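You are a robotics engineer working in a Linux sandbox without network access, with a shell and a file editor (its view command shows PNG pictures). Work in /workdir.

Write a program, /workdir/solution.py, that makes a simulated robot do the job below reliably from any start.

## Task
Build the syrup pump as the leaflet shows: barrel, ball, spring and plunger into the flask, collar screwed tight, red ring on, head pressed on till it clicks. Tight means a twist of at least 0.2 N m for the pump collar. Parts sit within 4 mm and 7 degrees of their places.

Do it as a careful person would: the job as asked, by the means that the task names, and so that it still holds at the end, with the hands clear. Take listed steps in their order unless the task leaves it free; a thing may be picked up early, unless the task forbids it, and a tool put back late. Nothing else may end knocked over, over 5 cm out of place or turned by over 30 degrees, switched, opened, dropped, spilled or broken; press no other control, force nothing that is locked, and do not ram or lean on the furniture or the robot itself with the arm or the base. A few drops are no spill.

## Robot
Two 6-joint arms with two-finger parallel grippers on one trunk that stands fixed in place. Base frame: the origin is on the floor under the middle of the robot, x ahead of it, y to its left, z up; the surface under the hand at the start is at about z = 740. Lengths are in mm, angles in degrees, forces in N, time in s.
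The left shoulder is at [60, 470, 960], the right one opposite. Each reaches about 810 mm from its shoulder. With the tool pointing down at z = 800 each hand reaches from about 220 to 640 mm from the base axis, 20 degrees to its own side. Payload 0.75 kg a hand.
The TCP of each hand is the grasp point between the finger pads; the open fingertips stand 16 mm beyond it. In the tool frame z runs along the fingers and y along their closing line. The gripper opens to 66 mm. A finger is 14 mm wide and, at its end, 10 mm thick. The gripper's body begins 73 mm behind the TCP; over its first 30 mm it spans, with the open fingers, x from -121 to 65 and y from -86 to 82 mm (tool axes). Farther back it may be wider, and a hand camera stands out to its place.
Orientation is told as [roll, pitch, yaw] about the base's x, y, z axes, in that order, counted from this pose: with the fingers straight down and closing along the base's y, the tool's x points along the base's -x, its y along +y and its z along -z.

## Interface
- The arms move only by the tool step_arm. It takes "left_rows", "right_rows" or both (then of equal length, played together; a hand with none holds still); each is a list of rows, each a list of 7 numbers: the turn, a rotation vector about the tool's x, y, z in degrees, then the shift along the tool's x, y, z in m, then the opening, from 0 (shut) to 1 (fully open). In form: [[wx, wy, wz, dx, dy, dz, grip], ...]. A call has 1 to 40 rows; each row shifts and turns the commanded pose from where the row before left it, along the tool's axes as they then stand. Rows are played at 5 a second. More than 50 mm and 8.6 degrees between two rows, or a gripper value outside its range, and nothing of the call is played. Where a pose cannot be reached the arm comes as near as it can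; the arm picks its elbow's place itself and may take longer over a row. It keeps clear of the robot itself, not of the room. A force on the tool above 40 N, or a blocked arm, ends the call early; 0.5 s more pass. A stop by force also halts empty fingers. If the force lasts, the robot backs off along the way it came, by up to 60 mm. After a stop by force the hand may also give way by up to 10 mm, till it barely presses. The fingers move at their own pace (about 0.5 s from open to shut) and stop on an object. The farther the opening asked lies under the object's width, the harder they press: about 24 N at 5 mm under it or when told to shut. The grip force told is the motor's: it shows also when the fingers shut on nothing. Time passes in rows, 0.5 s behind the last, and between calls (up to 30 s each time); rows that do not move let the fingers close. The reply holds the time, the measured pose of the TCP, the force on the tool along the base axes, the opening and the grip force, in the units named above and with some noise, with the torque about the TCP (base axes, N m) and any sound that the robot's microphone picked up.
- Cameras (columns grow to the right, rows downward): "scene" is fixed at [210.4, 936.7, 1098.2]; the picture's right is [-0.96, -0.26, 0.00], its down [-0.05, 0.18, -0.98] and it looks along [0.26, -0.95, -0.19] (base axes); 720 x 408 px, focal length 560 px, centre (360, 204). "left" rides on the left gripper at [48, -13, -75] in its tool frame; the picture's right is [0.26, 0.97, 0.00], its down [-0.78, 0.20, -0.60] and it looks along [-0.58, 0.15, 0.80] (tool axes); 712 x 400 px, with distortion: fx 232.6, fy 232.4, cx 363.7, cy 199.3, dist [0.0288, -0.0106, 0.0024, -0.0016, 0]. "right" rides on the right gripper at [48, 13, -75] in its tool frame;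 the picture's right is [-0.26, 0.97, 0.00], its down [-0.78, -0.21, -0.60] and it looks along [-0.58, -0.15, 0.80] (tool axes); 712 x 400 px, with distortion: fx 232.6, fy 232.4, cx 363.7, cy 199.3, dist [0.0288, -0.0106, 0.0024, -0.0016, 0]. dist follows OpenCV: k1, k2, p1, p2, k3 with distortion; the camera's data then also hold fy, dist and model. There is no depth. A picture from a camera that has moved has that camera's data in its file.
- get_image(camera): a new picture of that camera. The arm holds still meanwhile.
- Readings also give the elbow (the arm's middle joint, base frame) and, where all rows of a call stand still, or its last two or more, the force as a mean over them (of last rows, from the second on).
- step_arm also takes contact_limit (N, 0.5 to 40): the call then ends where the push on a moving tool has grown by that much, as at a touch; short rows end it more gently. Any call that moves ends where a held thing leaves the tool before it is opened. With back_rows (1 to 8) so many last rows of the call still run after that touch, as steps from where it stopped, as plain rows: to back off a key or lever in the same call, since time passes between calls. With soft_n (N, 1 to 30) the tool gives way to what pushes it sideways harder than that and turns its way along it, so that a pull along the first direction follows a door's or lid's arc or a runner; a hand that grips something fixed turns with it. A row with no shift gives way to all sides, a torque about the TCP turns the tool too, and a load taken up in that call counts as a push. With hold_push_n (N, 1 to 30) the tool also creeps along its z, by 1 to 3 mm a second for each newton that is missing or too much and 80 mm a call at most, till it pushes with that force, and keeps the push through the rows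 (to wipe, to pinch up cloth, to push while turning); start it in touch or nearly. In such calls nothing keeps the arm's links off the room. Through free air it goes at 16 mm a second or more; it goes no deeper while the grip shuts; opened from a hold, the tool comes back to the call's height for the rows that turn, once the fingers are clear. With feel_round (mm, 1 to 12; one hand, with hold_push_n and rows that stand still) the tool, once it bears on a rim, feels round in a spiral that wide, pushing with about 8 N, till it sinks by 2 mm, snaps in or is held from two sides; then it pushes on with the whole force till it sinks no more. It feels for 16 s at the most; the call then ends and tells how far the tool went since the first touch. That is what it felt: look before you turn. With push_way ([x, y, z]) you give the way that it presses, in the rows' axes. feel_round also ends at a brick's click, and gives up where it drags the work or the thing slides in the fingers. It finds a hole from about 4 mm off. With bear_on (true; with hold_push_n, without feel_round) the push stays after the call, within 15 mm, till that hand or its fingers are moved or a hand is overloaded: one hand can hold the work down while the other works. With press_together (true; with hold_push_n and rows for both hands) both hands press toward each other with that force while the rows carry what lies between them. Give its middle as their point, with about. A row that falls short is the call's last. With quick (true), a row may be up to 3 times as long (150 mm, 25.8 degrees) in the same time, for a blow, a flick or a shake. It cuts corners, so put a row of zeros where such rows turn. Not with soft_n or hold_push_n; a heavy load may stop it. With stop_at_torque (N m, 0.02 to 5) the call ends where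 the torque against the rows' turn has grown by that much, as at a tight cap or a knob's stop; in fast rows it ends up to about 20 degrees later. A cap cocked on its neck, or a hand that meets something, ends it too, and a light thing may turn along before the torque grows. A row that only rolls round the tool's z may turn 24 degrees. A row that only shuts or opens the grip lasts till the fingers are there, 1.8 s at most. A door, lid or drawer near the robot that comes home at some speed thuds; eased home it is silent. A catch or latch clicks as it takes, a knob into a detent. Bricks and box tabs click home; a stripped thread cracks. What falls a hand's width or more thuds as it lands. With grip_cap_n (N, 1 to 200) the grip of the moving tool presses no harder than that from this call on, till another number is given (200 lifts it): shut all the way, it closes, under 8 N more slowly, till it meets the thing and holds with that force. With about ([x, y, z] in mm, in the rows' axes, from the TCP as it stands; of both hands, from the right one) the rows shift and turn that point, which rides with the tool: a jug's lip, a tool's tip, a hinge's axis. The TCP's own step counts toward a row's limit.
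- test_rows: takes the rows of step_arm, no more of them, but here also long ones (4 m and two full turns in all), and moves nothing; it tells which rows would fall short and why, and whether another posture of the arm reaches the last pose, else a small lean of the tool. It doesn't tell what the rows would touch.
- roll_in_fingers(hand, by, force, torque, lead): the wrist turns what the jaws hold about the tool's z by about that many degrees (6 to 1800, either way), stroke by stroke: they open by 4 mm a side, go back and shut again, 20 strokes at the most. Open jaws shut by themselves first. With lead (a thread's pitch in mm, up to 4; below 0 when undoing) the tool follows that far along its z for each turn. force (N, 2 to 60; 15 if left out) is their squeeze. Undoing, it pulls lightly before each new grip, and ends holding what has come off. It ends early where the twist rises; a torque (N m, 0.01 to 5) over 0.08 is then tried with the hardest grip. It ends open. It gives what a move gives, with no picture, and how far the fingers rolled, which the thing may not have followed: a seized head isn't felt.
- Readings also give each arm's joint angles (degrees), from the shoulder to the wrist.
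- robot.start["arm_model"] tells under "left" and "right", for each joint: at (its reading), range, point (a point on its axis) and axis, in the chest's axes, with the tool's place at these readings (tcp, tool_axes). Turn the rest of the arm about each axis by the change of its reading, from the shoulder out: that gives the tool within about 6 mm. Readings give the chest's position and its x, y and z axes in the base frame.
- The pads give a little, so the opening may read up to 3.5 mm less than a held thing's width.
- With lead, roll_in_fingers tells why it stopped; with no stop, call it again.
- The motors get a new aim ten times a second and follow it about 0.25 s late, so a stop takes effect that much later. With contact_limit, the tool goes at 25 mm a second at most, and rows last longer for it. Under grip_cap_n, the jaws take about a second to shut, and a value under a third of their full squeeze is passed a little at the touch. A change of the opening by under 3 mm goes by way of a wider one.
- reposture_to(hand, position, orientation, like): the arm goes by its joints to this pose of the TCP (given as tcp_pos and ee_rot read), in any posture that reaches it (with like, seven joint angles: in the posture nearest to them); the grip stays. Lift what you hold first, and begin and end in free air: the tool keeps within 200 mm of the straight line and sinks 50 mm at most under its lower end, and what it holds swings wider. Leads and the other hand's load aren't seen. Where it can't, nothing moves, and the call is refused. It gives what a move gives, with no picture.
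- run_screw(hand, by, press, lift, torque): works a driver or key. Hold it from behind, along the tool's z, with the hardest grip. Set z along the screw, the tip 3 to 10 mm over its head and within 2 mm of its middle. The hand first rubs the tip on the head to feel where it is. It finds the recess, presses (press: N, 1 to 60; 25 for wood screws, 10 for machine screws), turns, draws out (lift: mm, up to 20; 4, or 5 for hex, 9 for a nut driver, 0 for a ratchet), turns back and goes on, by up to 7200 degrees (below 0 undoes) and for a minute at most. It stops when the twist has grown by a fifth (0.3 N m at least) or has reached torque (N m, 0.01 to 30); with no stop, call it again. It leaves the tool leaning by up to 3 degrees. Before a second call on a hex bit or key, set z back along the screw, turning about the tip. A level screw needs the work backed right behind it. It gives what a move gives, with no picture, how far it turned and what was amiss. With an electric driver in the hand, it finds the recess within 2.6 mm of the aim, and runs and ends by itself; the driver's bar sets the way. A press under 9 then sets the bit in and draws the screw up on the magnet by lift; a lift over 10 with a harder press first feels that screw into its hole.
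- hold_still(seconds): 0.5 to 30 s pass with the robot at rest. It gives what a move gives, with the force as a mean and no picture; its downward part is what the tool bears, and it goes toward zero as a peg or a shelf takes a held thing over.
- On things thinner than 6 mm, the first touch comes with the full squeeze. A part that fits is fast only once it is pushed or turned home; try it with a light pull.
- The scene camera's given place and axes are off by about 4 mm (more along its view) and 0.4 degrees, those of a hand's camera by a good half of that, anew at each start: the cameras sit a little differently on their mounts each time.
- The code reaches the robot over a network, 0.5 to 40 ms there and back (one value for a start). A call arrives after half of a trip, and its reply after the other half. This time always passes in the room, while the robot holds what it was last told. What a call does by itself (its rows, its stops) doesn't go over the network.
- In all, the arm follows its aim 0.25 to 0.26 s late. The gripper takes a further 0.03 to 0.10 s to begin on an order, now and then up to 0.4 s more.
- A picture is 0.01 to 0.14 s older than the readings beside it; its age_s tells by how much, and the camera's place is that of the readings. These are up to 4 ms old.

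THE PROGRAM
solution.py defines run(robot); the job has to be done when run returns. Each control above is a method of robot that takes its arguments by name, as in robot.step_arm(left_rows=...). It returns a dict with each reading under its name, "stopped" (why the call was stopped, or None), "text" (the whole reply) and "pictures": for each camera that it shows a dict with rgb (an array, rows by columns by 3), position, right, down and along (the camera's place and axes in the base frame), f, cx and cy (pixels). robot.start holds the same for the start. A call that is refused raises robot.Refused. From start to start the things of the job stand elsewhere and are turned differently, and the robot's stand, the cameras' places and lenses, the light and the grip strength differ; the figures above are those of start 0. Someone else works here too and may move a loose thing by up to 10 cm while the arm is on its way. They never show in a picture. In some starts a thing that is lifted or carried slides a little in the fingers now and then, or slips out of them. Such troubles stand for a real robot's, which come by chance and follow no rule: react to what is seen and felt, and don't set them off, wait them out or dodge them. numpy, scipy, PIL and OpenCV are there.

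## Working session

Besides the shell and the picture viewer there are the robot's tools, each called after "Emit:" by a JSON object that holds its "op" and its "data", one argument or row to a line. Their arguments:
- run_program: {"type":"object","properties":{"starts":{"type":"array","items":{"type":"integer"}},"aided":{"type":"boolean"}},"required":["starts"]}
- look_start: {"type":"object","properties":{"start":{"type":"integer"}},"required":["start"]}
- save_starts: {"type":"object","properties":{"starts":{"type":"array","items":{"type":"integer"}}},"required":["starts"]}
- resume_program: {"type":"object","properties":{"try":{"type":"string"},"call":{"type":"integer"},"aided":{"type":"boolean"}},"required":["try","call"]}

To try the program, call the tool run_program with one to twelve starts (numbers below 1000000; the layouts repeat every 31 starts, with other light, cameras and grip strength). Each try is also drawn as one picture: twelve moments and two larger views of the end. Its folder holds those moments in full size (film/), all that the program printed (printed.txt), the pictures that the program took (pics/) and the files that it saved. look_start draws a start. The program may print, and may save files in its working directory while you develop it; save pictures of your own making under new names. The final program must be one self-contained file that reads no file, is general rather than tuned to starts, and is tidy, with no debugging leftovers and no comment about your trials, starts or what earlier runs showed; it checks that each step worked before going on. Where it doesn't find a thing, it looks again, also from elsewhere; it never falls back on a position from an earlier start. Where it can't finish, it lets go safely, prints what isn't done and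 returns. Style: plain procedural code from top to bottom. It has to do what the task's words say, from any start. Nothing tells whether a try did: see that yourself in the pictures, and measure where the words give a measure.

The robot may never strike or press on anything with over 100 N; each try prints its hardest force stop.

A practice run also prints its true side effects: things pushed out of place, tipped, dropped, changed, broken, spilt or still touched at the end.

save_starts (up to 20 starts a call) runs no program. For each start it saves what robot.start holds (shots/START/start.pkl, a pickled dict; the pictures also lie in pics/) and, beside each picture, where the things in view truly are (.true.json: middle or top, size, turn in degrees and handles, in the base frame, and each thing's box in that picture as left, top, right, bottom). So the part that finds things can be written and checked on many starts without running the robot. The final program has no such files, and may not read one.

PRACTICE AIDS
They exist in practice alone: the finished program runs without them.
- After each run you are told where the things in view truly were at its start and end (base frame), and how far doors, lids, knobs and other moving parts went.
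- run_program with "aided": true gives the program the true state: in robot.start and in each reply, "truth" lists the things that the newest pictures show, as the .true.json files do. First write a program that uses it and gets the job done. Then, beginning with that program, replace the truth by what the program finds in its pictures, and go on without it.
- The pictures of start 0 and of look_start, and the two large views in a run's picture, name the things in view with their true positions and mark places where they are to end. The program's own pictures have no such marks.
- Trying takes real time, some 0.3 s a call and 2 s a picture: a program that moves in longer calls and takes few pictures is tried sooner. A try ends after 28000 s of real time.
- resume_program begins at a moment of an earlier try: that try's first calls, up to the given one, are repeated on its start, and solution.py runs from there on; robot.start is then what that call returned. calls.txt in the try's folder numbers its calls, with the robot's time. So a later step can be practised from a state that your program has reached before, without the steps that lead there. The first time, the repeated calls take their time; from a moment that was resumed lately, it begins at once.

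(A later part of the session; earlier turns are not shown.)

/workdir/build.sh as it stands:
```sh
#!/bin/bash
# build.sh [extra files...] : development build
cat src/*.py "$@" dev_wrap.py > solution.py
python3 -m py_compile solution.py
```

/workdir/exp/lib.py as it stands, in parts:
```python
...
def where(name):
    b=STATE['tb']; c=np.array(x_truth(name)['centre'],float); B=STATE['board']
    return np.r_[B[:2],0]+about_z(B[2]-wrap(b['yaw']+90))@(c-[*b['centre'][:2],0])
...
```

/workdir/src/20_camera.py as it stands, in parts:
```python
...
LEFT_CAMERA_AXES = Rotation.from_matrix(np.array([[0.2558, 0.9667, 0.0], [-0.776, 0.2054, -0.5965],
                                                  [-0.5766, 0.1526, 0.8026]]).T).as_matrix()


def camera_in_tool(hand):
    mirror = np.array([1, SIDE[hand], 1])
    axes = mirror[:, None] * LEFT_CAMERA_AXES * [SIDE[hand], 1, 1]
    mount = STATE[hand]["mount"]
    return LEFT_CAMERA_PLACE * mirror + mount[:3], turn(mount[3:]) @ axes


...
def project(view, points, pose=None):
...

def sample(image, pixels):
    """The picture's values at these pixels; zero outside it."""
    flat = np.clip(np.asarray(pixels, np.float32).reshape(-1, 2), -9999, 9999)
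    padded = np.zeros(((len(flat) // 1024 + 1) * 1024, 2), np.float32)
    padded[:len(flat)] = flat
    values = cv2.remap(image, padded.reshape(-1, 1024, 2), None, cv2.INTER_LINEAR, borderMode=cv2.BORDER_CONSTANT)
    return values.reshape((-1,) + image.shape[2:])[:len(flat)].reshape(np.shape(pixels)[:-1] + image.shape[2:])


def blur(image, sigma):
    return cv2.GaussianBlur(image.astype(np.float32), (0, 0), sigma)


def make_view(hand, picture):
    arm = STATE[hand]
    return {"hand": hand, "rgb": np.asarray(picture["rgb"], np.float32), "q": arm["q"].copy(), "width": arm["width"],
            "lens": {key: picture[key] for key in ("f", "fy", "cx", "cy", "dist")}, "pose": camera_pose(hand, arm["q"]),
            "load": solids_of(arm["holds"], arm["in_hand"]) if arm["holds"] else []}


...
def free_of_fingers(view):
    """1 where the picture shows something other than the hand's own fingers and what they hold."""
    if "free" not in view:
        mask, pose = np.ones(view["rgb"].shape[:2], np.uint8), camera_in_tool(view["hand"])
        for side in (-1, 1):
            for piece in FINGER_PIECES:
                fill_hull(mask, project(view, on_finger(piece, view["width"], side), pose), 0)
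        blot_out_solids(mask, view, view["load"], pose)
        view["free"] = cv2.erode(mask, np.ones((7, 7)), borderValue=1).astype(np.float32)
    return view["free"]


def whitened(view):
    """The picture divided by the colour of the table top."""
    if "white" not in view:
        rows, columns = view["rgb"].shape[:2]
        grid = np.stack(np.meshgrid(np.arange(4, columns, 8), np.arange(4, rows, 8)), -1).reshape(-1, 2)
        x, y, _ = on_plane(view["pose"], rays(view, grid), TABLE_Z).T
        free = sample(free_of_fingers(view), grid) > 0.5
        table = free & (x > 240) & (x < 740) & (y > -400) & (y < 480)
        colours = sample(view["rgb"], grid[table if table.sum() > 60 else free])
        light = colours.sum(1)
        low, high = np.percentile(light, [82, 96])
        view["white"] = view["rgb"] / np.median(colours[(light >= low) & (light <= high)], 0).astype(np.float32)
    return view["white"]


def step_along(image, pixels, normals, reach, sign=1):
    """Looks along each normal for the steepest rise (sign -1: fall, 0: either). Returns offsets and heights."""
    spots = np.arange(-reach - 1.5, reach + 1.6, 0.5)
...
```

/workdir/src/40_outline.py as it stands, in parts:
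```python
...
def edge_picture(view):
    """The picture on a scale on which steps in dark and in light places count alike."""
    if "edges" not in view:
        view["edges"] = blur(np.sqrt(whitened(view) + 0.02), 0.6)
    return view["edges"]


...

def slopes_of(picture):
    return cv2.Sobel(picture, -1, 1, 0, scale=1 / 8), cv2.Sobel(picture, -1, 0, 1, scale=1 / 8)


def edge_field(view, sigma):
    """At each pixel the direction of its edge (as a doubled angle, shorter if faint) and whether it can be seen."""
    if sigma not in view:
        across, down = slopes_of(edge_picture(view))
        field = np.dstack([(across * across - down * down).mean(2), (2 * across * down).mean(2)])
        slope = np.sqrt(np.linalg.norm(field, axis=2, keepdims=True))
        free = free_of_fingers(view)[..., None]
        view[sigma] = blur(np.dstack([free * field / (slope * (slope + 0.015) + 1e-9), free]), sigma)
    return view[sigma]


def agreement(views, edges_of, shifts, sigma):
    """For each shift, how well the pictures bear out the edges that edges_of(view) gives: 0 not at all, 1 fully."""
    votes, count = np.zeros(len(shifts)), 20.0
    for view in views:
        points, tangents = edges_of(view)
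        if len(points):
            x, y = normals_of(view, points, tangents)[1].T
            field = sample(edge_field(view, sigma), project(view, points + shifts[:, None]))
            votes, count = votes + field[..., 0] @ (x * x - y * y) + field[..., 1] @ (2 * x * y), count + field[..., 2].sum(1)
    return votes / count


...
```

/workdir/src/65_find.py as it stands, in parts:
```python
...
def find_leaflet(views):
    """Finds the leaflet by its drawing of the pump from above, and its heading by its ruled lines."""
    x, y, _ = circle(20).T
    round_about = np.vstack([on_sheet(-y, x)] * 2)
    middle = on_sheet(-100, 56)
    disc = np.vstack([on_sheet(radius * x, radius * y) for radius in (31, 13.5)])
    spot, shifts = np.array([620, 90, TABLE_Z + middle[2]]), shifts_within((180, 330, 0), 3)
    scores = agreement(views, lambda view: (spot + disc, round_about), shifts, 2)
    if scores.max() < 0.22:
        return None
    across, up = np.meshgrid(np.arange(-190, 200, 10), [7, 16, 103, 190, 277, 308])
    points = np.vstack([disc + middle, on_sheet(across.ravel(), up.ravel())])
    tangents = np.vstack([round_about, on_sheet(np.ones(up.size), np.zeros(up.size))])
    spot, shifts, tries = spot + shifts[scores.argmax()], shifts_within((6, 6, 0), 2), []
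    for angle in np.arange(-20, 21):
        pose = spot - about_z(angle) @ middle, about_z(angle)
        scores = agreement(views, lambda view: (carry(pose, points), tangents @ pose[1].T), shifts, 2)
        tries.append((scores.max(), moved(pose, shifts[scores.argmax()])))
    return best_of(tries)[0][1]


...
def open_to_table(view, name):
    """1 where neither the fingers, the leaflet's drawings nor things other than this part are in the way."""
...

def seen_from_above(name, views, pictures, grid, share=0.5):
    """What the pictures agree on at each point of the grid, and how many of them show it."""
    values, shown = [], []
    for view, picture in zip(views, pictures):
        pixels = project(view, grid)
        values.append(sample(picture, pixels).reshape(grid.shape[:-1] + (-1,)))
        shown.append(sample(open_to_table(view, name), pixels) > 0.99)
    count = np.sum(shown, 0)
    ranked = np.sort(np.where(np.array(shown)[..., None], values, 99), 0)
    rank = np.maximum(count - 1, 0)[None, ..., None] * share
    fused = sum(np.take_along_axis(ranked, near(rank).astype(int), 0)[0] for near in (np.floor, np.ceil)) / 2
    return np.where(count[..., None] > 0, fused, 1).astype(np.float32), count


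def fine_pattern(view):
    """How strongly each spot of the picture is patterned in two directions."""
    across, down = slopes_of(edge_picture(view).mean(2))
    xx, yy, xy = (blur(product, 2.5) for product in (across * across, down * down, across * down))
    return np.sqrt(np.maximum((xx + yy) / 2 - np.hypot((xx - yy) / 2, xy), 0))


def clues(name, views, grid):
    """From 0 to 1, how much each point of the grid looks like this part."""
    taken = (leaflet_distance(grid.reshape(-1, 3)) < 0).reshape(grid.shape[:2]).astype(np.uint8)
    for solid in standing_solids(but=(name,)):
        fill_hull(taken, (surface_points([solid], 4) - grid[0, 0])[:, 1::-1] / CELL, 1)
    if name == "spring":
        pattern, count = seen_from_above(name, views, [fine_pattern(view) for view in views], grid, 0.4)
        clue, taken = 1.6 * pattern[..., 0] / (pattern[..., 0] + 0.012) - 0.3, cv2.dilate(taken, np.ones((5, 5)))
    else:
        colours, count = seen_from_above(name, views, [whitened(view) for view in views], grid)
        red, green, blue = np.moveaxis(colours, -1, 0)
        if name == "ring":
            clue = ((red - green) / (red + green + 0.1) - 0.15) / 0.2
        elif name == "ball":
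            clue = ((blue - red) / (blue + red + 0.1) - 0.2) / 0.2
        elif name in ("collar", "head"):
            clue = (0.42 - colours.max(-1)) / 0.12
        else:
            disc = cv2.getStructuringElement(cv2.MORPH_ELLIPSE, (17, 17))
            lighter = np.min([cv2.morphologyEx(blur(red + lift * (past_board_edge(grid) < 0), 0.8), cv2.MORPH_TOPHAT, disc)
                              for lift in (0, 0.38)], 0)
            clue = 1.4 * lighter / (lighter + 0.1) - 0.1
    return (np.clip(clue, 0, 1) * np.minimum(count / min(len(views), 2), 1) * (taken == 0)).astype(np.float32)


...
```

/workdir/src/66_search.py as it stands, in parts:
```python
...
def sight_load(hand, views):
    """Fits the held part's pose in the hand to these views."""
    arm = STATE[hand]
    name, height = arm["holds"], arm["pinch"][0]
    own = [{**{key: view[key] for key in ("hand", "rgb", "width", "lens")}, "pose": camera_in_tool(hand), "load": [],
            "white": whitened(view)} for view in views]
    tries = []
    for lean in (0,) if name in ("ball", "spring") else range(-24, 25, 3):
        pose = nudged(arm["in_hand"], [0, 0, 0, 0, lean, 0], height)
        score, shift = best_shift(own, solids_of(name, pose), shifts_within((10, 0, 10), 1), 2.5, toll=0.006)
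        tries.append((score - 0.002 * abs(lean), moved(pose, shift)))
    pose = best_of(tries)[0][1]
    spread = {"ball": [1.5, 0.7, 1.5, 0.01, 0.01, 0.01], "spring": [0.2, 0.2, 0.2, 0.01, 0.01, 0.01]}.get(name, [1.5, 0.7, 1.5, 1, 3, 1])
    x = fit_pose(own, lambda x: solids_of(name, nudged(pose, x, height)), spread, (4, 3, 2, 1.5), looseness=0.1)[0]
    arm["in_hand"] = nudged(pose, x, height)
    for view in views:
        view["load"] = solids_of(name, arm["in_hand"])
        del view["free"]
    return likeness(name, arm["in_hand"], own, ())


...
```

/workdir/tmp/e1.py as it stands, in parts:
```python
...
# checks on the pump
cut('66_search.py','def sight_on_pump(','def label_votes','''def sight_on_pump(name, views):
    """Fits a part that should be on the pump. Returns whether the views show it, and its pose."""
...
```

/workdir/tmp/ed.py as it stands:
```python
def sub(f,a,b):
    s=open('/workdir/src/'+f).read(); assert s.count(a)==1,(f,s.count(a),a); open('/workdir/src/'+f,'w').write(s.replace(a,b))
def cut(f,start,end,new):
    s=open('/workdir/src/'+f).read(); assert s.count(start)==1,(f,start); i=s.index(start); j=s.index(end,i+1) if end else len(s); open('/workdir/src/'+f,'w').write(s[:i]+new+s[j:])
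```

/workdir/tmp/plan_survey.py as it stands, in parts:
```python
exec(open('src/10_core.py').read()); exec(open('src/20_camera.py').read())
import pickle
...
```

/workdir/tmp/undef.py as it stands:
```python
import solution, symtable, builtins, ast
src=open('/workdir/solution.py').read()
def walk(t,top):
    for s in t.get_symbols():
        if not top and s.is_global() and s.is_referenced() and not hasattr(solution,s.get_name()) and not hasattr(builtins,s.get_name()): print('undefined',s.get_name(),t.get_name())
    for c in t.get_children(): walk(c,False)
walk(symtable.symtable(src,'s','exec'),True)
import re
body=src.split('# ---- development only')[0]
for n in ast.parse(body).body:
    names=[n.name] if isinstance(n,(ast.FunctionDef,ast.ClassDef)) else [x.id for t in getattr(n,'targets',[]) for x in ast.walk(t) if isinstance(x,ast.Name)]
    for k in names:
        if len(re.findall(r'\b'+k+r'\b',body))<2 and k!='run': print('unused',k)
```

```bash
cd /workdir && grep END runs/026_start*/printed.txt; cat runs/026_start15/printed.txt | cut -c1-220; cat tmp/prof.py; cat tmp/f7.py; ls -la runs/027_start3/.link
```

```text
runs/026_start15/printed.txt:[562 805s] END cpu 127
runs/026_start2/printed.txt:[731 938s] END cpu 128
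[48 63s] found {'flask': [378.0, 228.0, 815.0], 'ring': [476.0, 172.0, 747.0], 'ball': [395.0, 52.0, 754.0], 'collar': [481.0, -136.0, 758.0], 'head': [636.0, -54.0, 755.0], 'barrel': [533.0, 46.0, 760.0], 'plunger': [52
[48 63s] == add barrel
[53 100s] sight barrel moved [ 0.9  -0.86 -0.02] ax [-0.69  0.72  0.06] like 0.48
[53 100s] grip left cost 2.0 gap 30.0 pinch (108, 23.5) tilt 10
[61 113s] settle left [-0.76  1.42 -1.75]
[64 116s] load barrel like 0.45 d [-0.75  0.03  0.18] lean 75.8>75.2 y 0.4 w 22.0
[64 116s] took barrel [('left', 22.0, 33.2)]
[64 116s] put on barrel lean 75 angle 240 end 53
[68 124s] load barrel like 0.55 d [-0.06 -0.02  0.11] lean 75.2>75.1 y 0.3 w 22.0
[68 124s] pump True d [ 0.86  0.03 -0.19] like 0.57 
[82 144s] load barrel like 0.41 d [-0.03 -0.31  0.33] lean 75.1>75.0 y 1.0 w 22.0
[82 144s] let go barrel held at [ 1.4  -0.52 39.99] F [-0.7, 1.5, 5.1]
[89 152s] pump True d [ 1.05 -0.4   0.41] like 0.47 
[89 152s] on pump barrel True at [ 0.25  1.45 15.47] tilt 0.5 yaw -0.0 like 0.56 <true d[0. 0.] low 15.0 tilt 0 relyaw -126>
the barrel is in place
[89 152s] == add ball
[94 163s] sight ball moved [-0.13  0.29 -0.75] ax [-0.  0.  1.] like 0.50
[94 163s] grip left cost 1.4 gap 30.0 pinch (6, 12) tilt 0
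[106 177s] load ball like 0.31 d [-0.83  0.27  0.11] lean 0.1>0.1 y -0.0 w 10.2
[106 177s] took ball [('left', 10.2, 33.3)]
[106 177s] put on ball lean 0 angle 315 end 153
[110 182s] load ball like 0.50 d [-0.2  -0.09  0.42] lean 0.0>0.0 y -0.0 w 10.2
[110 182s] pump True d [-1.71  1.19 -0.01] like 0.55 
[114 186s] load ball like 0.30 d [0.12 0.41 0.29] lean 0.0>0.0 y 0.0 w 10.2
[114 186s] let go ball held at [-0.15 -0.64 67.65] F [-0.8, 0.7, 0.2]
[120 194s] ball in True <true d[-1.  0.] low 86.0 tilt 9 relyaw -26>
the ball is in place
[120 194s] == add spring
[125 203s] sight spring moved [ 1.05 -0.89  0.3 ] ax [0. 0. 1.] like 0.40
[125 203s] grip left cost 4.6 gap 18.6 pinch (22, 15.2) tilt 25
[133 215s] settle left [ 0.59 -0.4   3.3 ]
[136 218s] load spring like 0.51 d [-1.99 -0.07  0.11] lean -25.1>-24.9 y 0.0 w 14.3
[136 218s] took spring [('left', 14.3, 33.0)]
[136 218s] put on spring lean -25 angle 315 end 147
[140 225s] load spring like 0.54 d [0.09 0.06 0.02] lean -24.9>-25.2 y -0.0 w 14.3
[140 225s] pump True d [-0.22  0.26 -0.39] like 0.49 
[152 236s] load spring like 0.52 d [0.09 0.12 0.06] lean -25.2>-25.2 y -0.0 w 14.3
[152 236s] let go spring held at [ 1.55  0.71 48.71] F [3.1, -2.1, -1.6]
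[159 244s] pump True d [ 0.11  0.17 -0.1 ] like 0.49 
the spring is in place
[159 244s] == add plunger
[164 251s] sight plunger moved [ 0.23 -0.46 -0.12] ax [ 0. -0.  1.] like 0.43
[164 251s] grip left cost 5.0 gap 30.0 pinch (60, 10) tilt 30
[171 261s] settle left [-0.82 -0.43 -6.15]
[175 266s] settle left [-0.25 -0.54  4.1 ]
[178 268s] load plunger like 0.44 d [-1.47  0.27  0.18] lean -29.7>-28.8 y -0.1 w 8.3
[178 268s] took plunger [('left', 8.3, 33.2)]
[178 268s] put on plunger lean -29 angle 315 end 131
[182 275s] load plunger like 0.48 d [ 0.5  -0.04 -0.72] lean -28.8>-28.7 y -0.3 w 8.3
[182 275s] pump True d [-0.11  0.09  0.13] like 0.53 
[193 287s] load plunger like 0.30 d [-0.65  0.13 -0.82] lean -28.7>-22.2 y -0.5 w 8.3
[193 287s] let go plunger held at [ 1.57 -2.76  4.04] F [1.3, -1.8, 1.6]
[200 295s] pump True d [-0.58 -0.19 -0.05] like 0.53 
[200 295s] on pump plunger True at [ -0.61   0.11 128.8 ] tilt 1.1 yaw -0.0 like 0.32 <true d[-1. -1.] low 129.0 tilt 0 relyaw -173>
the plunger is in place
[200 295s] == add collar
[206 305s] sight collar moved [-0.19  0.28  1.54] ax [ 0. -0.  1.] like 0.47
[206 305s] grip right cost 6.4 gap 30.0 pinch (10, 43) tilt 0
[215 316s] load collar like 0.51 d [-0.2  -0.08  0.39] lean 0.5>0.9 y 0.4 w 41.8
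[215 316s] took collar [('right', 41.8, 33.1)]
[215 316s] put down right
[217 320s] load collar like 0.49 d [-0.11  0.01  0.23] lean 0.9>0.5 y 0.0 w 41.8
[222 326s] let go collar held at [1.08 0.54 0.79] F [0.2, 2.2, 1.0]
[230 342s] sight collar moved [ 2.13 -1.02  0.96] ax [0. 0. 1.] like 0.47
[230 342s] grip left cost 0.2 gap 29.6 pinch (10, 43) tilt 0
[239 354s] load collar like 0.47 d [ 0.18 -0.    1.32] lean 0.4>0.3 y -0.1 w 42.0
[239 354s] took collar [('left', 42.0, 33.2)]
[239 354s] put on collar lean 0 angle 135 end 143
[243 359s] load collar like 0.63 d [-0.05  0.01  0.1 ] lean 0.3>0.3 y -0.1 w 42.0
[243 359s] pump True d [ 0.01 -0.59 -0.2 ] like 0.48 [-0.   -0.01  1.  ]
[251 372s] load collar like 0.44 d [-0.01 -0.01  0.01] lean 0.3>0.3 y -0.1 w 42.0
[251 372s] let go collar held at [ 1.06 -0.15  2.38] F [4.4, -2.3, 4.0]
[258 381s] pump True d [0.09 0.22 1.33] like 0.38 [-0. -0.  1.]
[258 381s] on pump collar True at [  0.49  -0.31 144.14] tilt 0.1 yaw 0.8 like 0.53 <true d[0. 0.] low 145.0 tilt 0 relyaw -64>
[258 381s] == tighten
[263 391s] pump True d [ 0.88 -0.81 -0.24] like 0.40 [ 0. -0.  1.]
[263 391s] on pump collar True at [  0.46  -0.16 144.37] tilt 0.2 yaw -0.6 like 0.53 <true d[0. 0.] low 145.0 tilt 0 relyaw -64>
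[305 435s] stroke twist 0.05000000000000002 tq 8 2 11 7 12 5 10 12 9 8 7 8 9 13 11 13 14 9 9 13 8 5 13 5 14 10 13 13 9 10 12 7 13 12 8 grip 33.3
[311 451s] pump True d [ 0.16  0.35 -0.15] like 0.42 [ 0. -0.  1.]
[311 451s] on pump collar True at [  0.39  -0.31 140.72] tilt 0.4 yaw -1.5 like 0.53 <true d[0. 0.] low 141.0 tilt 0 relyaw -25>
[353 494s] stroke twist 0.04000000000000001 tq -2 -7 13 12 13 13 8 11 10 9 8 10 11 12 7 7 5 10 9 8 9 13 9 8 10 11 12 6 12 14 10 9 7 9 -4 grip 33.6
[359 510s] pump True d [0.22 0.12 0.14] like 0.42 [ 0. -0.  1.]
[359 510s] on pump collar True at [  0.35  -0.5  136.96] tilt 0.2 yaw 0.4 like 0.53 <true d[0. 0.] low 137.0 tilt 0 relyaw 16>
[384 537s] stroke twist 0.72 tq -7 9 12 13 13 11 13 10 11 9 34 82 -5 grip 33.5
[389 543s] pump True d [ 1.26  0.58 -0.22] like 0.44 [-0. -0.  1.]
[389 543s] on pump collar True at [  0.59  -0.69 136.4 ] tilt 0.2 yaw 2.2 like 0.52 <true d[0. 0.] low 136.0 tilt 0 relyaw -75>
the collar is in place
[389 543s] == add ring
[394 554s] sight ring moved [-0.52 -0.08  0.2 ] ax [-0.  0.  1.] like 0.54
[394 554s] grip left cost 1.6 gap 15.7 pinch (6.5, 22) tilt 0
[407 568s] load ring like 0.42 d [-0.52 -0.05 -0.41] lean 0.4>0.8 y -0.2 w 20.6
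[407 568s] took ring [('left', 20.6, 33.1)]
[407 568s] put on ring lean 1 angle 135 end 159
[411 576s] load ring like 0.49 d [ 0.33 -0.09 -0.48] lean 0.8>4.9 y -0.8 w 20.6
[411 576s] pump True d [-0.86  0.91 -0.23] like 0.51 [-0. -0.  1.]
[419 587s] load ring like 0.18 d [ 0.22 -0.03 -0.4 ] lean 4.9>3.8 y -0.8 w 20.6
[419 587s] let go ring held at [ 1.08 -0.33  2.19] F [-0.6, -0.7, 5.8]
[426 596s] pump True d [ 0.1  -0.2  -0.07] like 0.52 [-0. -0.  1.]
[426 596s] on pump ring True at [  0.11  -0.34 156.92] tilt 0.2 yaw 0.1 like 0.59 <true d[0. 0.] low 156.5 tilt 0 relyaw 59>
the ring is in place
[426 596s] == add head
[432 607s] sight head moved [-0.25  1.84  0.55] ax [-0.  0.  1.] like 0.45
[432 607s] grip right cost 14.8 gap 17.6 pinch (22, 32) tilt 40
[441 620s] settle left [2.5  4.14 7.99]
something is in the way of the right hand
[441 620s] regain
[447 628s] sight head moved [-0.09 -0.25  0.07] ax [-0.  0.  1.] like 0.48
[447 628s] grip right cost 14.7 gap 17.2 pinch (22, 32) tilt 40
[454 638s] settle left [-1.73 -0.15 -3.35]
[458 643s] settle left [-0.78 -2.01 -5.19]
something is in the way of the right hand
[458 643s] regain
[464 650s] sight head moved [0.34 0.12 0.23] ax [-0.  0.  1.] like 0.47
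[464 650s] grip right cost 15.6 gap 15.7 pinch (22, 32) tilt 45
[472 663s] settle left [-1.53 -1.49 -2.95]
[475 666s] load head like 0.55 d [-0.12  0.12 -1.54] lean -45.6>-45.3 y 0.1 w 30.3
[475 666s] took head [('right', 30.3, 33.2)]
[475 666s] put down right
[477 673s] load head like 0.56 d [ 0.22 -0.15  0.32] lean -45.3>-45.7 y -0.1 w 30.3
[481 678s] let go head held at [-0.24  1.92  1.85] F [-3.4, -2.9, 0.8]
[489 694s] sight head moved [ 1.09 -1.18 -0.16] ax [-0. -0.  1.] like 0.50
[489 694s] grip left cost 0.3 gap 30.0 pinch (22, 32) tilt 0
[500 708s] load head like 0.44 d [-0.72 -0.02 -0.56] lean -0.1>-0.3 y 0.0 w 30.5
[500 708s] took head [('left', 30.5, 33.1)]
[500 708s] put on head lean -0 angle 270 end 194
[504 714s] load head like 0.37 d [ 0.07  0.01 -0.23] lean -0.3>-0.2 y 0.0 w 30.4
[504 714s] pump True d [-0.11  0.21  0.02] like 0.56 [-0. -0.  1.]
the head did not go on
[508 720s] regain
[509 722s] put on head lean -0 angle 270 end 194
[513 727s] load head like 0.48 d [-3.06  0.04  0.45] lean -0.2>-0.0 y 0.0 w 30.3
[513 727s] pump True d [-0.08  0.09  0.83] like 0.55 [ 0. -0.  1.]
[519 734s] load head like 0.42 d [ 0.12 -0.05 -0.29] lean -0.0>-0.1 y -0.0 w 30.3
[519 734s] let go head held at [ 0.57 -0.58  1.35] F [2.0, -0.8, 6.2]
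[526 742s] pump True d [ 0.26 -0.18 -0.73] like 0.54 [ 0. -0.  1.]
[526 742s] on pump head True at [ -0.23  -1.14 195.43] tilt 1.5 yaw -97.1 like 0.47 <true d[-1.62 -0.65] low 195.5 tilt 1 relyaw -91>
[526 742s] == finish head
[534 768s] label 354 true -6.0
[539 775s] pump True d [ 0.22 -0.23  0.09] like 0.55 [ 0. -0.  1.]
[539 775s] on pump head True at [ -0.67  -1.12 195.57] tilt 1.6 yaw -97.2 like 0.50 <true d[-1.62 -0.65] low 195.5 tilt 1 relyaw -91>
[553 793s] !! step_arm snap None
[554 794s] pressed True [-2.0, 3.5, 16.8]
[561 802s] pump True d [-0.22  0.24 -0.11] like 0.47 [ 0. -0.  1.]
[561 802s] on pump head True at [ -0.12  -0.56 190.03] tilt 2.4 yaw -5.0 like 0.47 <true d[-1.43 -0.3 ] low 191.5 tilt 2 relyaw 1>
the head is in place
[562 805s] END cpu 127
from devlib import *
def fitprof(run,name,mk,p0,sp,pose0,smooth=(),skip=(),size=(110,110),zoom=4,cols=4,lying=False,reaches=(5,3,2,1.5,1.5),centre=None,views=None,vs=.4):
    if views is None:
        L,N=load(run); N=[n for n in N if n[0]==name and n[1] not in skip]
        V=views_of(run,only=[n[1] for n in N],cal=True); c=np.array(N[0][4])
    else: V,c=views
    P0,R0=pose0(c); n=len(p0); p0=np.array(p0,float)
    spread=np.r_[sp,5,5,5,[5,5] if lying else [.3,.3],[vs]*(3*len(V))]
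    def pose(x,i): return P0+x[n:n+3]+x[n+5+3*i:n+8+3*i], R0@turn([*x[n+3:n+5],0])
    x=np.zeros(len(spread))
    for reach in reaches:
        M=[]
        for i,v in enumerate(V):
            prof=np.array(mk(*(p0+x[:n])),float); p,R=pose(x,i)
            pts,tan,own=outline(prof,(v['pose'][0]-p)@R,1.2,smooth)
            px,nr=normals_of(v,p+pts@R.T,tan@R.T); off,hh=step_along(edge_picture(v),px,nr,reach)
            g=(hh>.025)&(sample(free_of_fingers(v),px)>.99)
            M.append((np.arctan2(pts[g,1],pts[g,0]),own[g],(px+nr*off[:,None])[g],nr[g],px))
        def mis(x):
            prof=np.array(mk(*(p0+x[:n])),float); o=[]
            for i,(v,(a,own,seen,nr,_)) in enumerate(zip(V,M)):
                k=own.astype(int); rz=prof[k]+(own-k)[:,None]*(np.roll(prof,-1,0)[k]-prof[k]); p,R=pose(x,i)
                o.append(((project(v,p+np.c_[rz[:,0]*np.cos(a),rz[:,0]*np.sin(a),rz[:,1]]@R.T)-seen)*nr).sum(1))
            return np.concatenate(o)
        x,e,C=solve(mis,x,spread,reach/4,2,1.)
    print(name,'params',p0+x[:n],'sd',np.sqrt(np.diag(C))[:n],'pose',x[n:n+5],'med %.2f'%np.median(abs(e)),'view shifts',x[n+5:].reshape(-1,3).std(0))
    ims=[]
    for i,(v,m) in enumerate(zip(V,M)):
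        p,R=pose(x,i); prof=np.array(mk(*(p0+x[:n])),float); u=project(v,p+R@[0,0,prof[:,1].mean() if centre is None else centre]); u=np.round(u); o=u-(np.array(size)-1)/2
        im=cv2.resize(cv2.getRectSubPix(whitened(v)*200,size,tuple(float(t) for t in u)),None,fx=zoom,fy=zoom,interpolation=cv2.INTER_CUBIC)
        for q in m[4]: cv2.circle(im,tuple(((q-o+.5)*zoom).astype(int).tolist()),1,(0,255,0),-1)
        ims.append(im[::-1,::-1])
    show(ims,cols); return p0+x[:n]
from devlib import *
K=pickle.load(open('tmp/spring.pkl','rb')); K=[K[k][:2] for k in(0,1,2,4,7)]
for st in(58,53,38,32,50):
    V,T=survey_data(st); V=[v for v in V if v['width']<10]; STATE['things']=T
    K+=[(v,T['spring']) for v in clearest('spring',T['spring'],V,3)]
def disc(d): d=2*int(d/2)+1; return cv2.getStructuringElement(cv2.MORPH_ELLIPSE,(d,d))
ims=[]
for w,pose in K:
    c=carry(pose,(0,0,15)); size=w['lens']['f']/((c-w['pose'][0])@w['pose'][1][:,2])
    P=edge_picture(w); fine=np.linalg.norm(np.dstack(slopes_of(P-blur(P,max(1.2*size,1.5)))),axis=2)/1.73; patch=fine/(fine+.012)
    patch=cv2.morphologyEx(cv2.morphologyEx(patch,cv2.MORPH_CLOSE,disc(3*size)),cv2.MORPH_OPEN,disc(9*size))
    u=project(w,c); out=150; z=out/(size*50); M=np.array([[z,0,out/2-z*u[0]],[0,z,out/2-z*u[1]]])
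    ims.append(np.hstack([cv2.warpAffine(a,M,(out,out),flags=cv2.INTER_CUBIC) for a in(whitened(w)*200,np.dstack([blur(patch,.8)*330]*3))]))
show(ims,5,gamma=1)
total 436
drwxr-xr-x 2 agent agent  4096 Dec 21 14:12 .
drwxr-xr-x 4 agent agent  4096 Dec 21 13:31 ..
-rw-r--r-- 1 agent agent  4244 Jan  1  1970 answer0
-rw-r--r-- 1 agent agent  2862 Jan  1  1970 answer1
-rw-r--r-- 1 agent agent  2878 Jan  1  1970 answer10
-rw-r--r-- 1 agent agent  1371 Jan  1  1970 answer11
-rw-r--r-- 1 agent agent  3022 Jan  1  1970 answer12
-rw-r--r-- 1 agent agent  1517 Jan  1  1970 answer13
-rw-r--r-- 1 agent agent  2888 Jan  1  1970 answer14
-rw-r--r-- 1 agent agent  1371 Jan  1  1970 answer15
-rw-r--r-- 1 agent agent  3028 Jan  1  1970 answer16
-rw-r--r-- 1 agent agent  1517 Jan  1  1970 answer17
-rw-r--r-- 1 agent agent  3024 Jan  1  1970 answer18
-rw-r--r-- 1 agent agent  1517 Jan  1  1970 answer19
-rw-r--r-- 1 agent agent  2732 Jan  1  1970 answer2
-rw-r--r-- 1 agent agent  3014 Jan  1  1970 answer20
-rw-r--r-- 1 agent agent  1517 Jan  1  1970 answer21
-rw-r--r-- 1 agent agent  3184 Jan  1  1970 answer22
-rw-r--r-- 1 agent agent  1517 Jan  1  1970 answer23
-rw-r--r-- 1 agent agent  3174 Jan  1  1970 answer24
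-rw-r--r-- 1 agent agent  1517 Jan  1  1970 answer25
-rw-r--r-- 1 agent agent  2894 Jan  1  1970 answer26
-rw-r--r-- 1 agent agent  2878 Jan  1  1970 answer27
-rw-r--r-- 1 agent agent  3036 Jan  1  1970 answer28
-rw-r--r-- 1 agent agent  2884 Jan  1  1970 answer29
-rw-r--r-- 1 agent agent  2870 Jan  1  1970 answer3
-rw-r--r-- 1 agent agent  1373 Jan  1  1970 answer30
-rw-r--r-- 1 agent agent  2884 Jan  1  1970 answer31
-rw-r--r-- 1 agent agent  1373 Jan  1  1970 answer32
-rw-r--r-- 1 agent agent  2878 Jan  1  1970 answer33
-rw-r--r-- 1 agent agent  1373 Jan  1  1970 answer34
-rw-r--r-- 1 agent agent  3022 Jan  1  1970 answer35
-rw-r--r-- 1 agent agent  1519 Jan  1  1970 answer36
-rw-r--r-- 1 agent agent  3020 Jan  1  1970 answer37
-rw-r--r-- 1 agent agent  1519 Jan  1  1970 answer38
-rw-r--r-- 1 agent agent  2884 Jan  1  1970 answer39
-rw-r--r-- 1 agent agent  2748 Jan  1  1970 answer4
-rw-r--r-- 1 agent agent  1373 Jan  1  1970 answer40
-rw-r--r-- 1 agent agent  2754 Jan  1  1970 answer41
-rw-r--r-- 1 agent agent  2880 Jan  1  1970 answer42
-rw-r--r-- 1 agent agent  1373 Jan  1  1970 answer43
-rw-r--r-- 1 agent agent  2876 Jan  1  1970 answer44
-rw-r--r-- 1 agent agent  1373 Jan  1  1970 answer45
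-rw-r--r-- 1 agent agent  3050 Jan  1  1970 answer46
-rw-r--r-- 1 agent agent  1373 Jan  1  1970 answer47
-rw-r--r-- 1 agent agent  3038 Jan  1  1970 answer48
-rw-r--r-- 1 agent agent  1373 Jan  1  1970 answer49
-rw-r--r-- 1 agent agent  3028 Jan  1  1970 answer5
-rw-r--r-- 1 agent agent  2868 Jan  1  1970 answer50
-rw-r--r-- 1 agent agent  2874 Jan  1  1970 answer6
-rw-r--r-- 1 agent agent  1371 Jan  1  1970 answer7
-rw-r--r-- 1 agent agent  2872 Jan  1  1970 answer8
-rw-r--r-- 1 agent agent  1371 Jan  1  1970 answer9
-rw-r--r-- 1 agent agent  1327 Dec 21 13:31 call1
-rw-r--r-- 1 agent agent   890 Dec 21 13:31 call10
-rw-r--r-- 1 agent agent    64 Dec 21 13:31 call11
-rw-r--r-- 1 agent agent  1000 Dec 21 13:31 call12
-rw-r--r-- 1 agent agent    64 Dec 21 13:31 call13
-rw-r--r-- 1 agent agent  1537 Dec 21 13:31 call14
-rw-r--r-- 1 agent agent    64 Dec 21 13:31 call15
-rw-r--r-- 1 agent agent  1421 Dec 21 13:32 call16
-rw-r--r-- 1 agent agent    64 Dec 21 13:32 call17
-rw-r--r-- 1 agent agent  1567 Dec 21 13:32 call18
-rw-r--r-- 1 agent agent    64 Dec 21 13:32 call19
-rw-r--r-- 1 agent agent   353 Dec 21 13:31 call2
-rw-r--r-- 1 agent agent  1138 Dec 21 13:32 call20
-rw-r--r-- 1 agent agent    64 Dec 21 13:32 call21
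-rw-r--r-- 1 agent agent   166 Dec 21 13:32 call22
-rw-r--r-- 1 agent agent    64 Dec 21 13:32 call23
-rw-r--r-- 1 agent agent   134 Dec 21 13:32 call24
-rw-r--r-- 1 agent agent    64 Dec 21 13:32 call25
-rw-r--r-- 1 agent agent   345 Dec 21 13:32 call26
-rw-r--r-- 1 agent agent  2060 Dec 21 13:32 call27
-rw-r--r-- 1 agent agent   135 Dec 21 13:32 call28
-rw-r--r-- 1 agent agent  1687 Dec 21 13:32 call29
-rw-r--r-- 1 agent agent  1727 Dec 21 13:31 call3
-rw-r--r-- 1 agent agent    65 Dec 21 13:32 call30
-rw-r--r-- 1 agent agent  2742 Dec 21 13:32 call31
-rw-r--r-- 1 agent agent    65 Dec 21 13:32 call32
-rw-r--r-- 1 agent agent  1281 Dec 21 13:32 call33
-rw-r--r-- 1 agent agent    65 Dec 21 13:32 call34
-rw-r--r-- 1 agent agent  1021 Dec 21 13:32 call35
-rw-r--r-- 1 agent agent    65 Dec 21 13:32 call36
-rw-r--r-- 1 agent agent  1422 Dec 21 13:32 call37
-rw-r--r-- 1 agent agent    65 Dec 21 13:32 call38
-rw-r--r-- 1 agent agent  1815 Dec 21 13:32 call39
-rw-r--r-- 1 agent agent   353 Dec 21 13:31 call4
-rw-r--r-- 1 agent agent    65 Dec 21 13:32 call40
-rw-r--r-- 1 agent agent   348 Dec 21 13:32 call41
-rw-r--r-- 1 agent agent  2379 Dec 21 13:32 call42
-rw-r--r-- 1 agent agent    65 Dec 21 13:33 call43
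-rw-r--r-- 1 agent agent   748 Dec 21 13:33 call44
-rw-r--r-- 1 agent agent    65 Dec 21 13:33 call45
-rw-r--r-- 1 agent agent   167 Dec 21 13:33 call46
-rw-r--r-- 1 agent agent    65 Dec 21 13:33 call47
-rw-r--r-- 1 agent agent   135 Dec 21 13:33 call48
-rw-r--r-- 1 agent agent    65 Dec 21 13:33 call49
-rw-r--r-- 1 agent agent   134 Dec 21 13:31 call5
-rw-r--r-- 1 agent agent  1256 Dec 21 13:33 call50
-rw-r--r-- 1 agent agent   134 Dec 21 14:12 call51
-rw-r--r-- 1 agent agent  1426 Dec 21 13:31 call6
-rw-r--r-- 1 agent agent    64 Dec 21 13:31 call7
-rw-r--r-- 1 agent agent  1417 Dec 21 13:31 call8
-rw-r--r-- 1 agent agent    64 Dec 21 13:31 call9
-rw-r--r-- 1 agent agent 10240 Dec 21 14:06 in.tar
-rw-r--r-- 1 agent agent     5 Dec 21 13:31 pid
-rw-r--r-- 1 agent agent     0 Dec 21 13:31 up
```

```bash
cd /workdir/tmp && cat > e.py <<'E'
from ed import *
cut('20_camera.py','def sample(image, pixels):','def blur','''def packed(image):
    """A picture with values between -4 and 4, in a form that takes little memory."""
    return np.round(image * PACKING).astype(np.int16)


def sample(image, pixels):
    """The picture's values at these pixels; zero outside it."""
    flat = np.clip(np.asarray(pixels, np.float32).reshape(-1, 2), -9999, 9999)
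    padded = np.zeros(((len(flat) // 1024 + 1) * 1024, 2), np.float32)
    padded[:len(flat)] = flat
    values = cv2.remap(image, padded.reshape(-1, 1024, 2), None, cv2.INTER_LINEAR, borderMode=cv2.BORDER_CONSTANT)
    values = values.astype(np.float32) / (PACKING if image.dtype == np.int16 else 1)
    return values.reshape((-1,) + image.shape[2:])[:len(flat)].reshape(np.shape(pixels)[:-1] + image.shape[2:])


''')
sub('20_camera.py','''[-0.5766, 0.1526, 0.8026]]).T).as_matrix()
''','''[-0.5766, 0.1526, 0.8026]]).T).as_matrix()
PACKING = 8000
''')
sub('20_camera.py','np.asarray(picture["rgb"], np.float32)','np.array(picture["rgb"], np.uint8)')
sub('20_camera.py','borderValue=1).astype(np.float32)','borderValue=1)')
sub('20_camera.py','''        view["white"] = view["rgb"] / np.median(colours[(light >= low) & (light <= high)], 0).astype(np.float32)
    return view["white"]''','''        view["white"] = np.median(colours[(light >= low) & (light <= high)], 0) + 0.1
    return view["rgb"] / view["white"]''')
sub('40_outline.py','view["edges"] = blur(np.sqrt(whitened(view) + 0.02), 0.6)','view["edges"] = packed(blur(np.sqrt(np.minimum(whitened(view), 9) + 0.02), 0.6))')
sub('40_outline.py','''def slopes_of(picture):
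    return cv2.Sobel(picture, -1, 1, 0, scale=1 / 8), cv2.Sobel(picture, -1, 0, 1, scale=1 / 8)
''','''def slopes_of(view):
    return [cv2.Sobel(edge_picture(view), cv2.CV_32F, *order, scale=1 / (8 * PACKING)) for order in ((1, 0), (0, 1))]
''')
cut('40_outline.py','def edge_field(view, sigma):','def agreement','''def edge_field(view, sigma, pixels):
    """At each pixel the direction of its edge (as a doubled angle, shorter if faint) and whether it can be seen."""
    step = int(sigma)
    if sigma not in view:
        across, down = slopes_of(view)
        field = np.dstack([(across * across - down * down).mean(2), (2 * across * down).mean(2)])
        slope = np.sqrt(np.linalg.norm(field, axis=2, keepdims=True))
        free = free_of_fingers(view)[..., None]
        view[sigma] = packed(blur(np.dstack([free * field / (slope * (slope + 0.015) + 1e-9), free]), sigma)[::step, ::step])
    return sample(view[sigma], pixels / step)


''')
sub('40_outline.py','sample(edge_field(view, sigma), project(view, points + shifts[:, None]))','edge_field(view, sigma, project(view, points + shifts[:, None]))')
sub('65_find.py','scores = agreement(views, lambda view: (spot + disc, round_about), shifts, 2)','''scores = np.concatenate([agreement(views, lambda view: (spot + disc, round_about), some, 2)
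                             for some in np.array_split(shifts, 20)])''')
cut('65_find.py','def seen_from_above','def clues','''def seen_from_above(name, views, picture_of, grid, share=0.5):
    """What the pictures agree on at each point of the grid, and how many of them show it."""
    values, count = [], 0
    for view in views:
        pixels = project(view, grid)
        shown = sample(open_to_table(view, name), pixels) > 0.99
        values.append(np.where(shown[..., None], sample(picture_of(view), pixels).reshape(grid.shape[:-1] + (-1,)), 99))
        count = count + shown
    values = np.array(values)
    values.sort(0)
    rank = np.maximum(count - 1, 0)[None, ..., None] * share
    fused = sum(np.take_along_axis(values, near(rank).astype(int), 0)[0] for near in (np.floor, np.ceil)) / 2
    return np.where(count[..., None] > 0, fused, 1).astype(np.float32), count


def fine_pattern(view):
    """How strongly each spot of the picture is patterned in two directions."""
    across, down = (slope.mean(2) for slope in slopes_of(view))
    xx, yy, xy = (blur(product, 2.5) for product in (across * across, down * down, across * down))
    return np.sqrt(np.maximum((xx + yy) / 2 - np.hypot((xx - yy) / 2, xy), 0))


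''')
sub('65_find.py','[fine_pattern(view) for view in views]','fine_pattern')
sub('65_find.py','[whitened(view) for view in views]','whitened')
sub('66_search.py','''    own = [{**{key: view[key] for key in ("hand", "rgb", "width", "lens")}, "pose": camera_in_tool(hand), "load": [],
            "white": whitened(view)} for view in views]''','''    own = [{**{key: view[key] for key in ("hand", "rgb", "width", "lens")}, "pose": camera_in_tool(hand), "load": [],
            "white": table_colour(view)} for view in views]''')
sub('20_camera.py','''def whitened(view):
    """The picture divided by the colour of the table top."""
''','''def table_colour(view):
''')
sub('20_camera.py','''    return view["rgb"] / view["white"]''','''    return view["white"]


def whitened(view):
    return view["rgb"] / table_colour(view)''')
E
python3 e.py; cd ..; ./py tmp/mem.py
```

```text
import peak MB 82 now 82 cpu 0.3
views 16 peak MB 103 now 101 cpu 0.5
cal peak MB 117 now 113 cpu 1.8
leaflet peak MB 163 now 148 cpu 4.6
flask peak MB 195 now 185 cpu 10.4
ring[475.24 172.72 746.89] peak MB 237 now 234 cpu 11.6
ball[394.73  53.09 752.82] peak MB 237 now 234 cpu 12.2
collar[ 481.41 -135.82  758.08] peak MB 237 now 234 cpu 14.7
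head[636.4  -54.12 755.72] peak MB 237 now 235 cpu 22.7
barrel[533.37  46.33 760.92] peak MB 237 now 235 cpu 29.8
plunger[527.44 -28.08 786.52] peak MB 237 now 235 cpu 38.6
spring[ 348.24 -132.16  763.71] peak MB 237 now 235 cpu 42.3
```

```bash
cd /workdir && ./py -m cProfile -s tottime tmp/mem.py | head -40 | cut -c1-150
```

```text
import peak MB 85 now 85 cpu 0.7
views 16 peak MB 106 now 104 cpu 1.0
cal peak MB 120 now 116 cpu 2.3
leaflet peak MB 165 now 151 cpu 4.5
flask peak MB 195 now 187 cpu 10.9
ring[475.24 172.72 746.89] peak MB 243 now 190 cpu 12.3
ball[394.73  53.09 752.82] peak MB 243 now 190 cpu 12.9
collar[ 481.41 -135.82  758.08] peak MB 243 now 190 cpu 14.9
head[636.4  -54.12 755.72] peak MB 243 now 191 cpu 22.0
barrel[533.37  46.33 760.92] peak MB 243 now 197 cpu 27.4
plunger[527.44 -28.08 786.52] peak MB 244 now 197 cpu 33.6
spring[ 348.24 -132.16  763.71] peak MB 244 now 206 cpu 36.7
         10066175 function calls (10049980 primitive calls) in 36.333 seconds

   Ordered by: internal time

   ncalls  tottime  percall  cumtime  percall filename:lineno(function)
    92671    6.841    0.000    7.712    0.000 20_camera.py:23(project)
     9487    3.064    0.000    5.855    0.001 40_outline.py:25(solid_edges)
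    60743    2.792    0.000    6.673    0.000 40_outline.py:5(hidden_by)
   745979    2.632    0.000    2.632    0.000 {method 'reduce' of 'numpy.ufunc' objects}
    23029    1.839    0.000    1.839    0.000 {remap}
      758    1.636    0.002   21.354    0.028 40_outline.py:134(agreement)
      218    1.300    0.006    1.300    0.006 {filter2D}
   269011    0.982    0.000    2.019    0.000 _linalg.py:2623(norm)
    12136    0.726    0.000    1.184    0.000 15_shapes.py:40(inside_profile)
    93397    0.662    0.000    0.735    0.000 shape_base.py:380(stack)
     7183    0.644    0.000   13.759    0.002 40_outline.py:56(edges_seen)
     6864    0.602    0.000    3.871    0.001 40_outline.py:122(edge_field)
    23029    0.560    0.000    3.289    0.000 20_camera.py:61(sample)
   177083    0.552    0.000    0.552    0.000 {built-in method numpy.array}
   132951    0.506    0.000    1.510    0.000 10_core.py:30(unit)
    25187    0.479    0.000    0.662    0.000 numeric.py:1219(roll)
      212    0.459    0.002    0.459    0.002 {GaussianBlur}
    60769    0.407    0.000    0.407    0.000 {method 'sort' of 'numpy.ndarray' objects}
   154005    0.344    0.000    0.344    0.000 40_outline.py:39(<genexpr>)
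   610550    0.302    0.000    0.302    0.000 {built-in method numpy.asarray}
    63907    0.298    0.000    0.315    0.000 10_core.py:89(carry)
    77708    0.298    0.000    0.298    0.000 {method 'astype' of 'numpy.ndarray' objects}
   103345    0.288    0.000    0.429    0.000 numeric.py:1420(normalize_axis_tuple)
```

```bash
cd /workdir && rm -rf runs/027_* && ./build.sh && python3 tmp/undef.py
```

```text
(no output)
```

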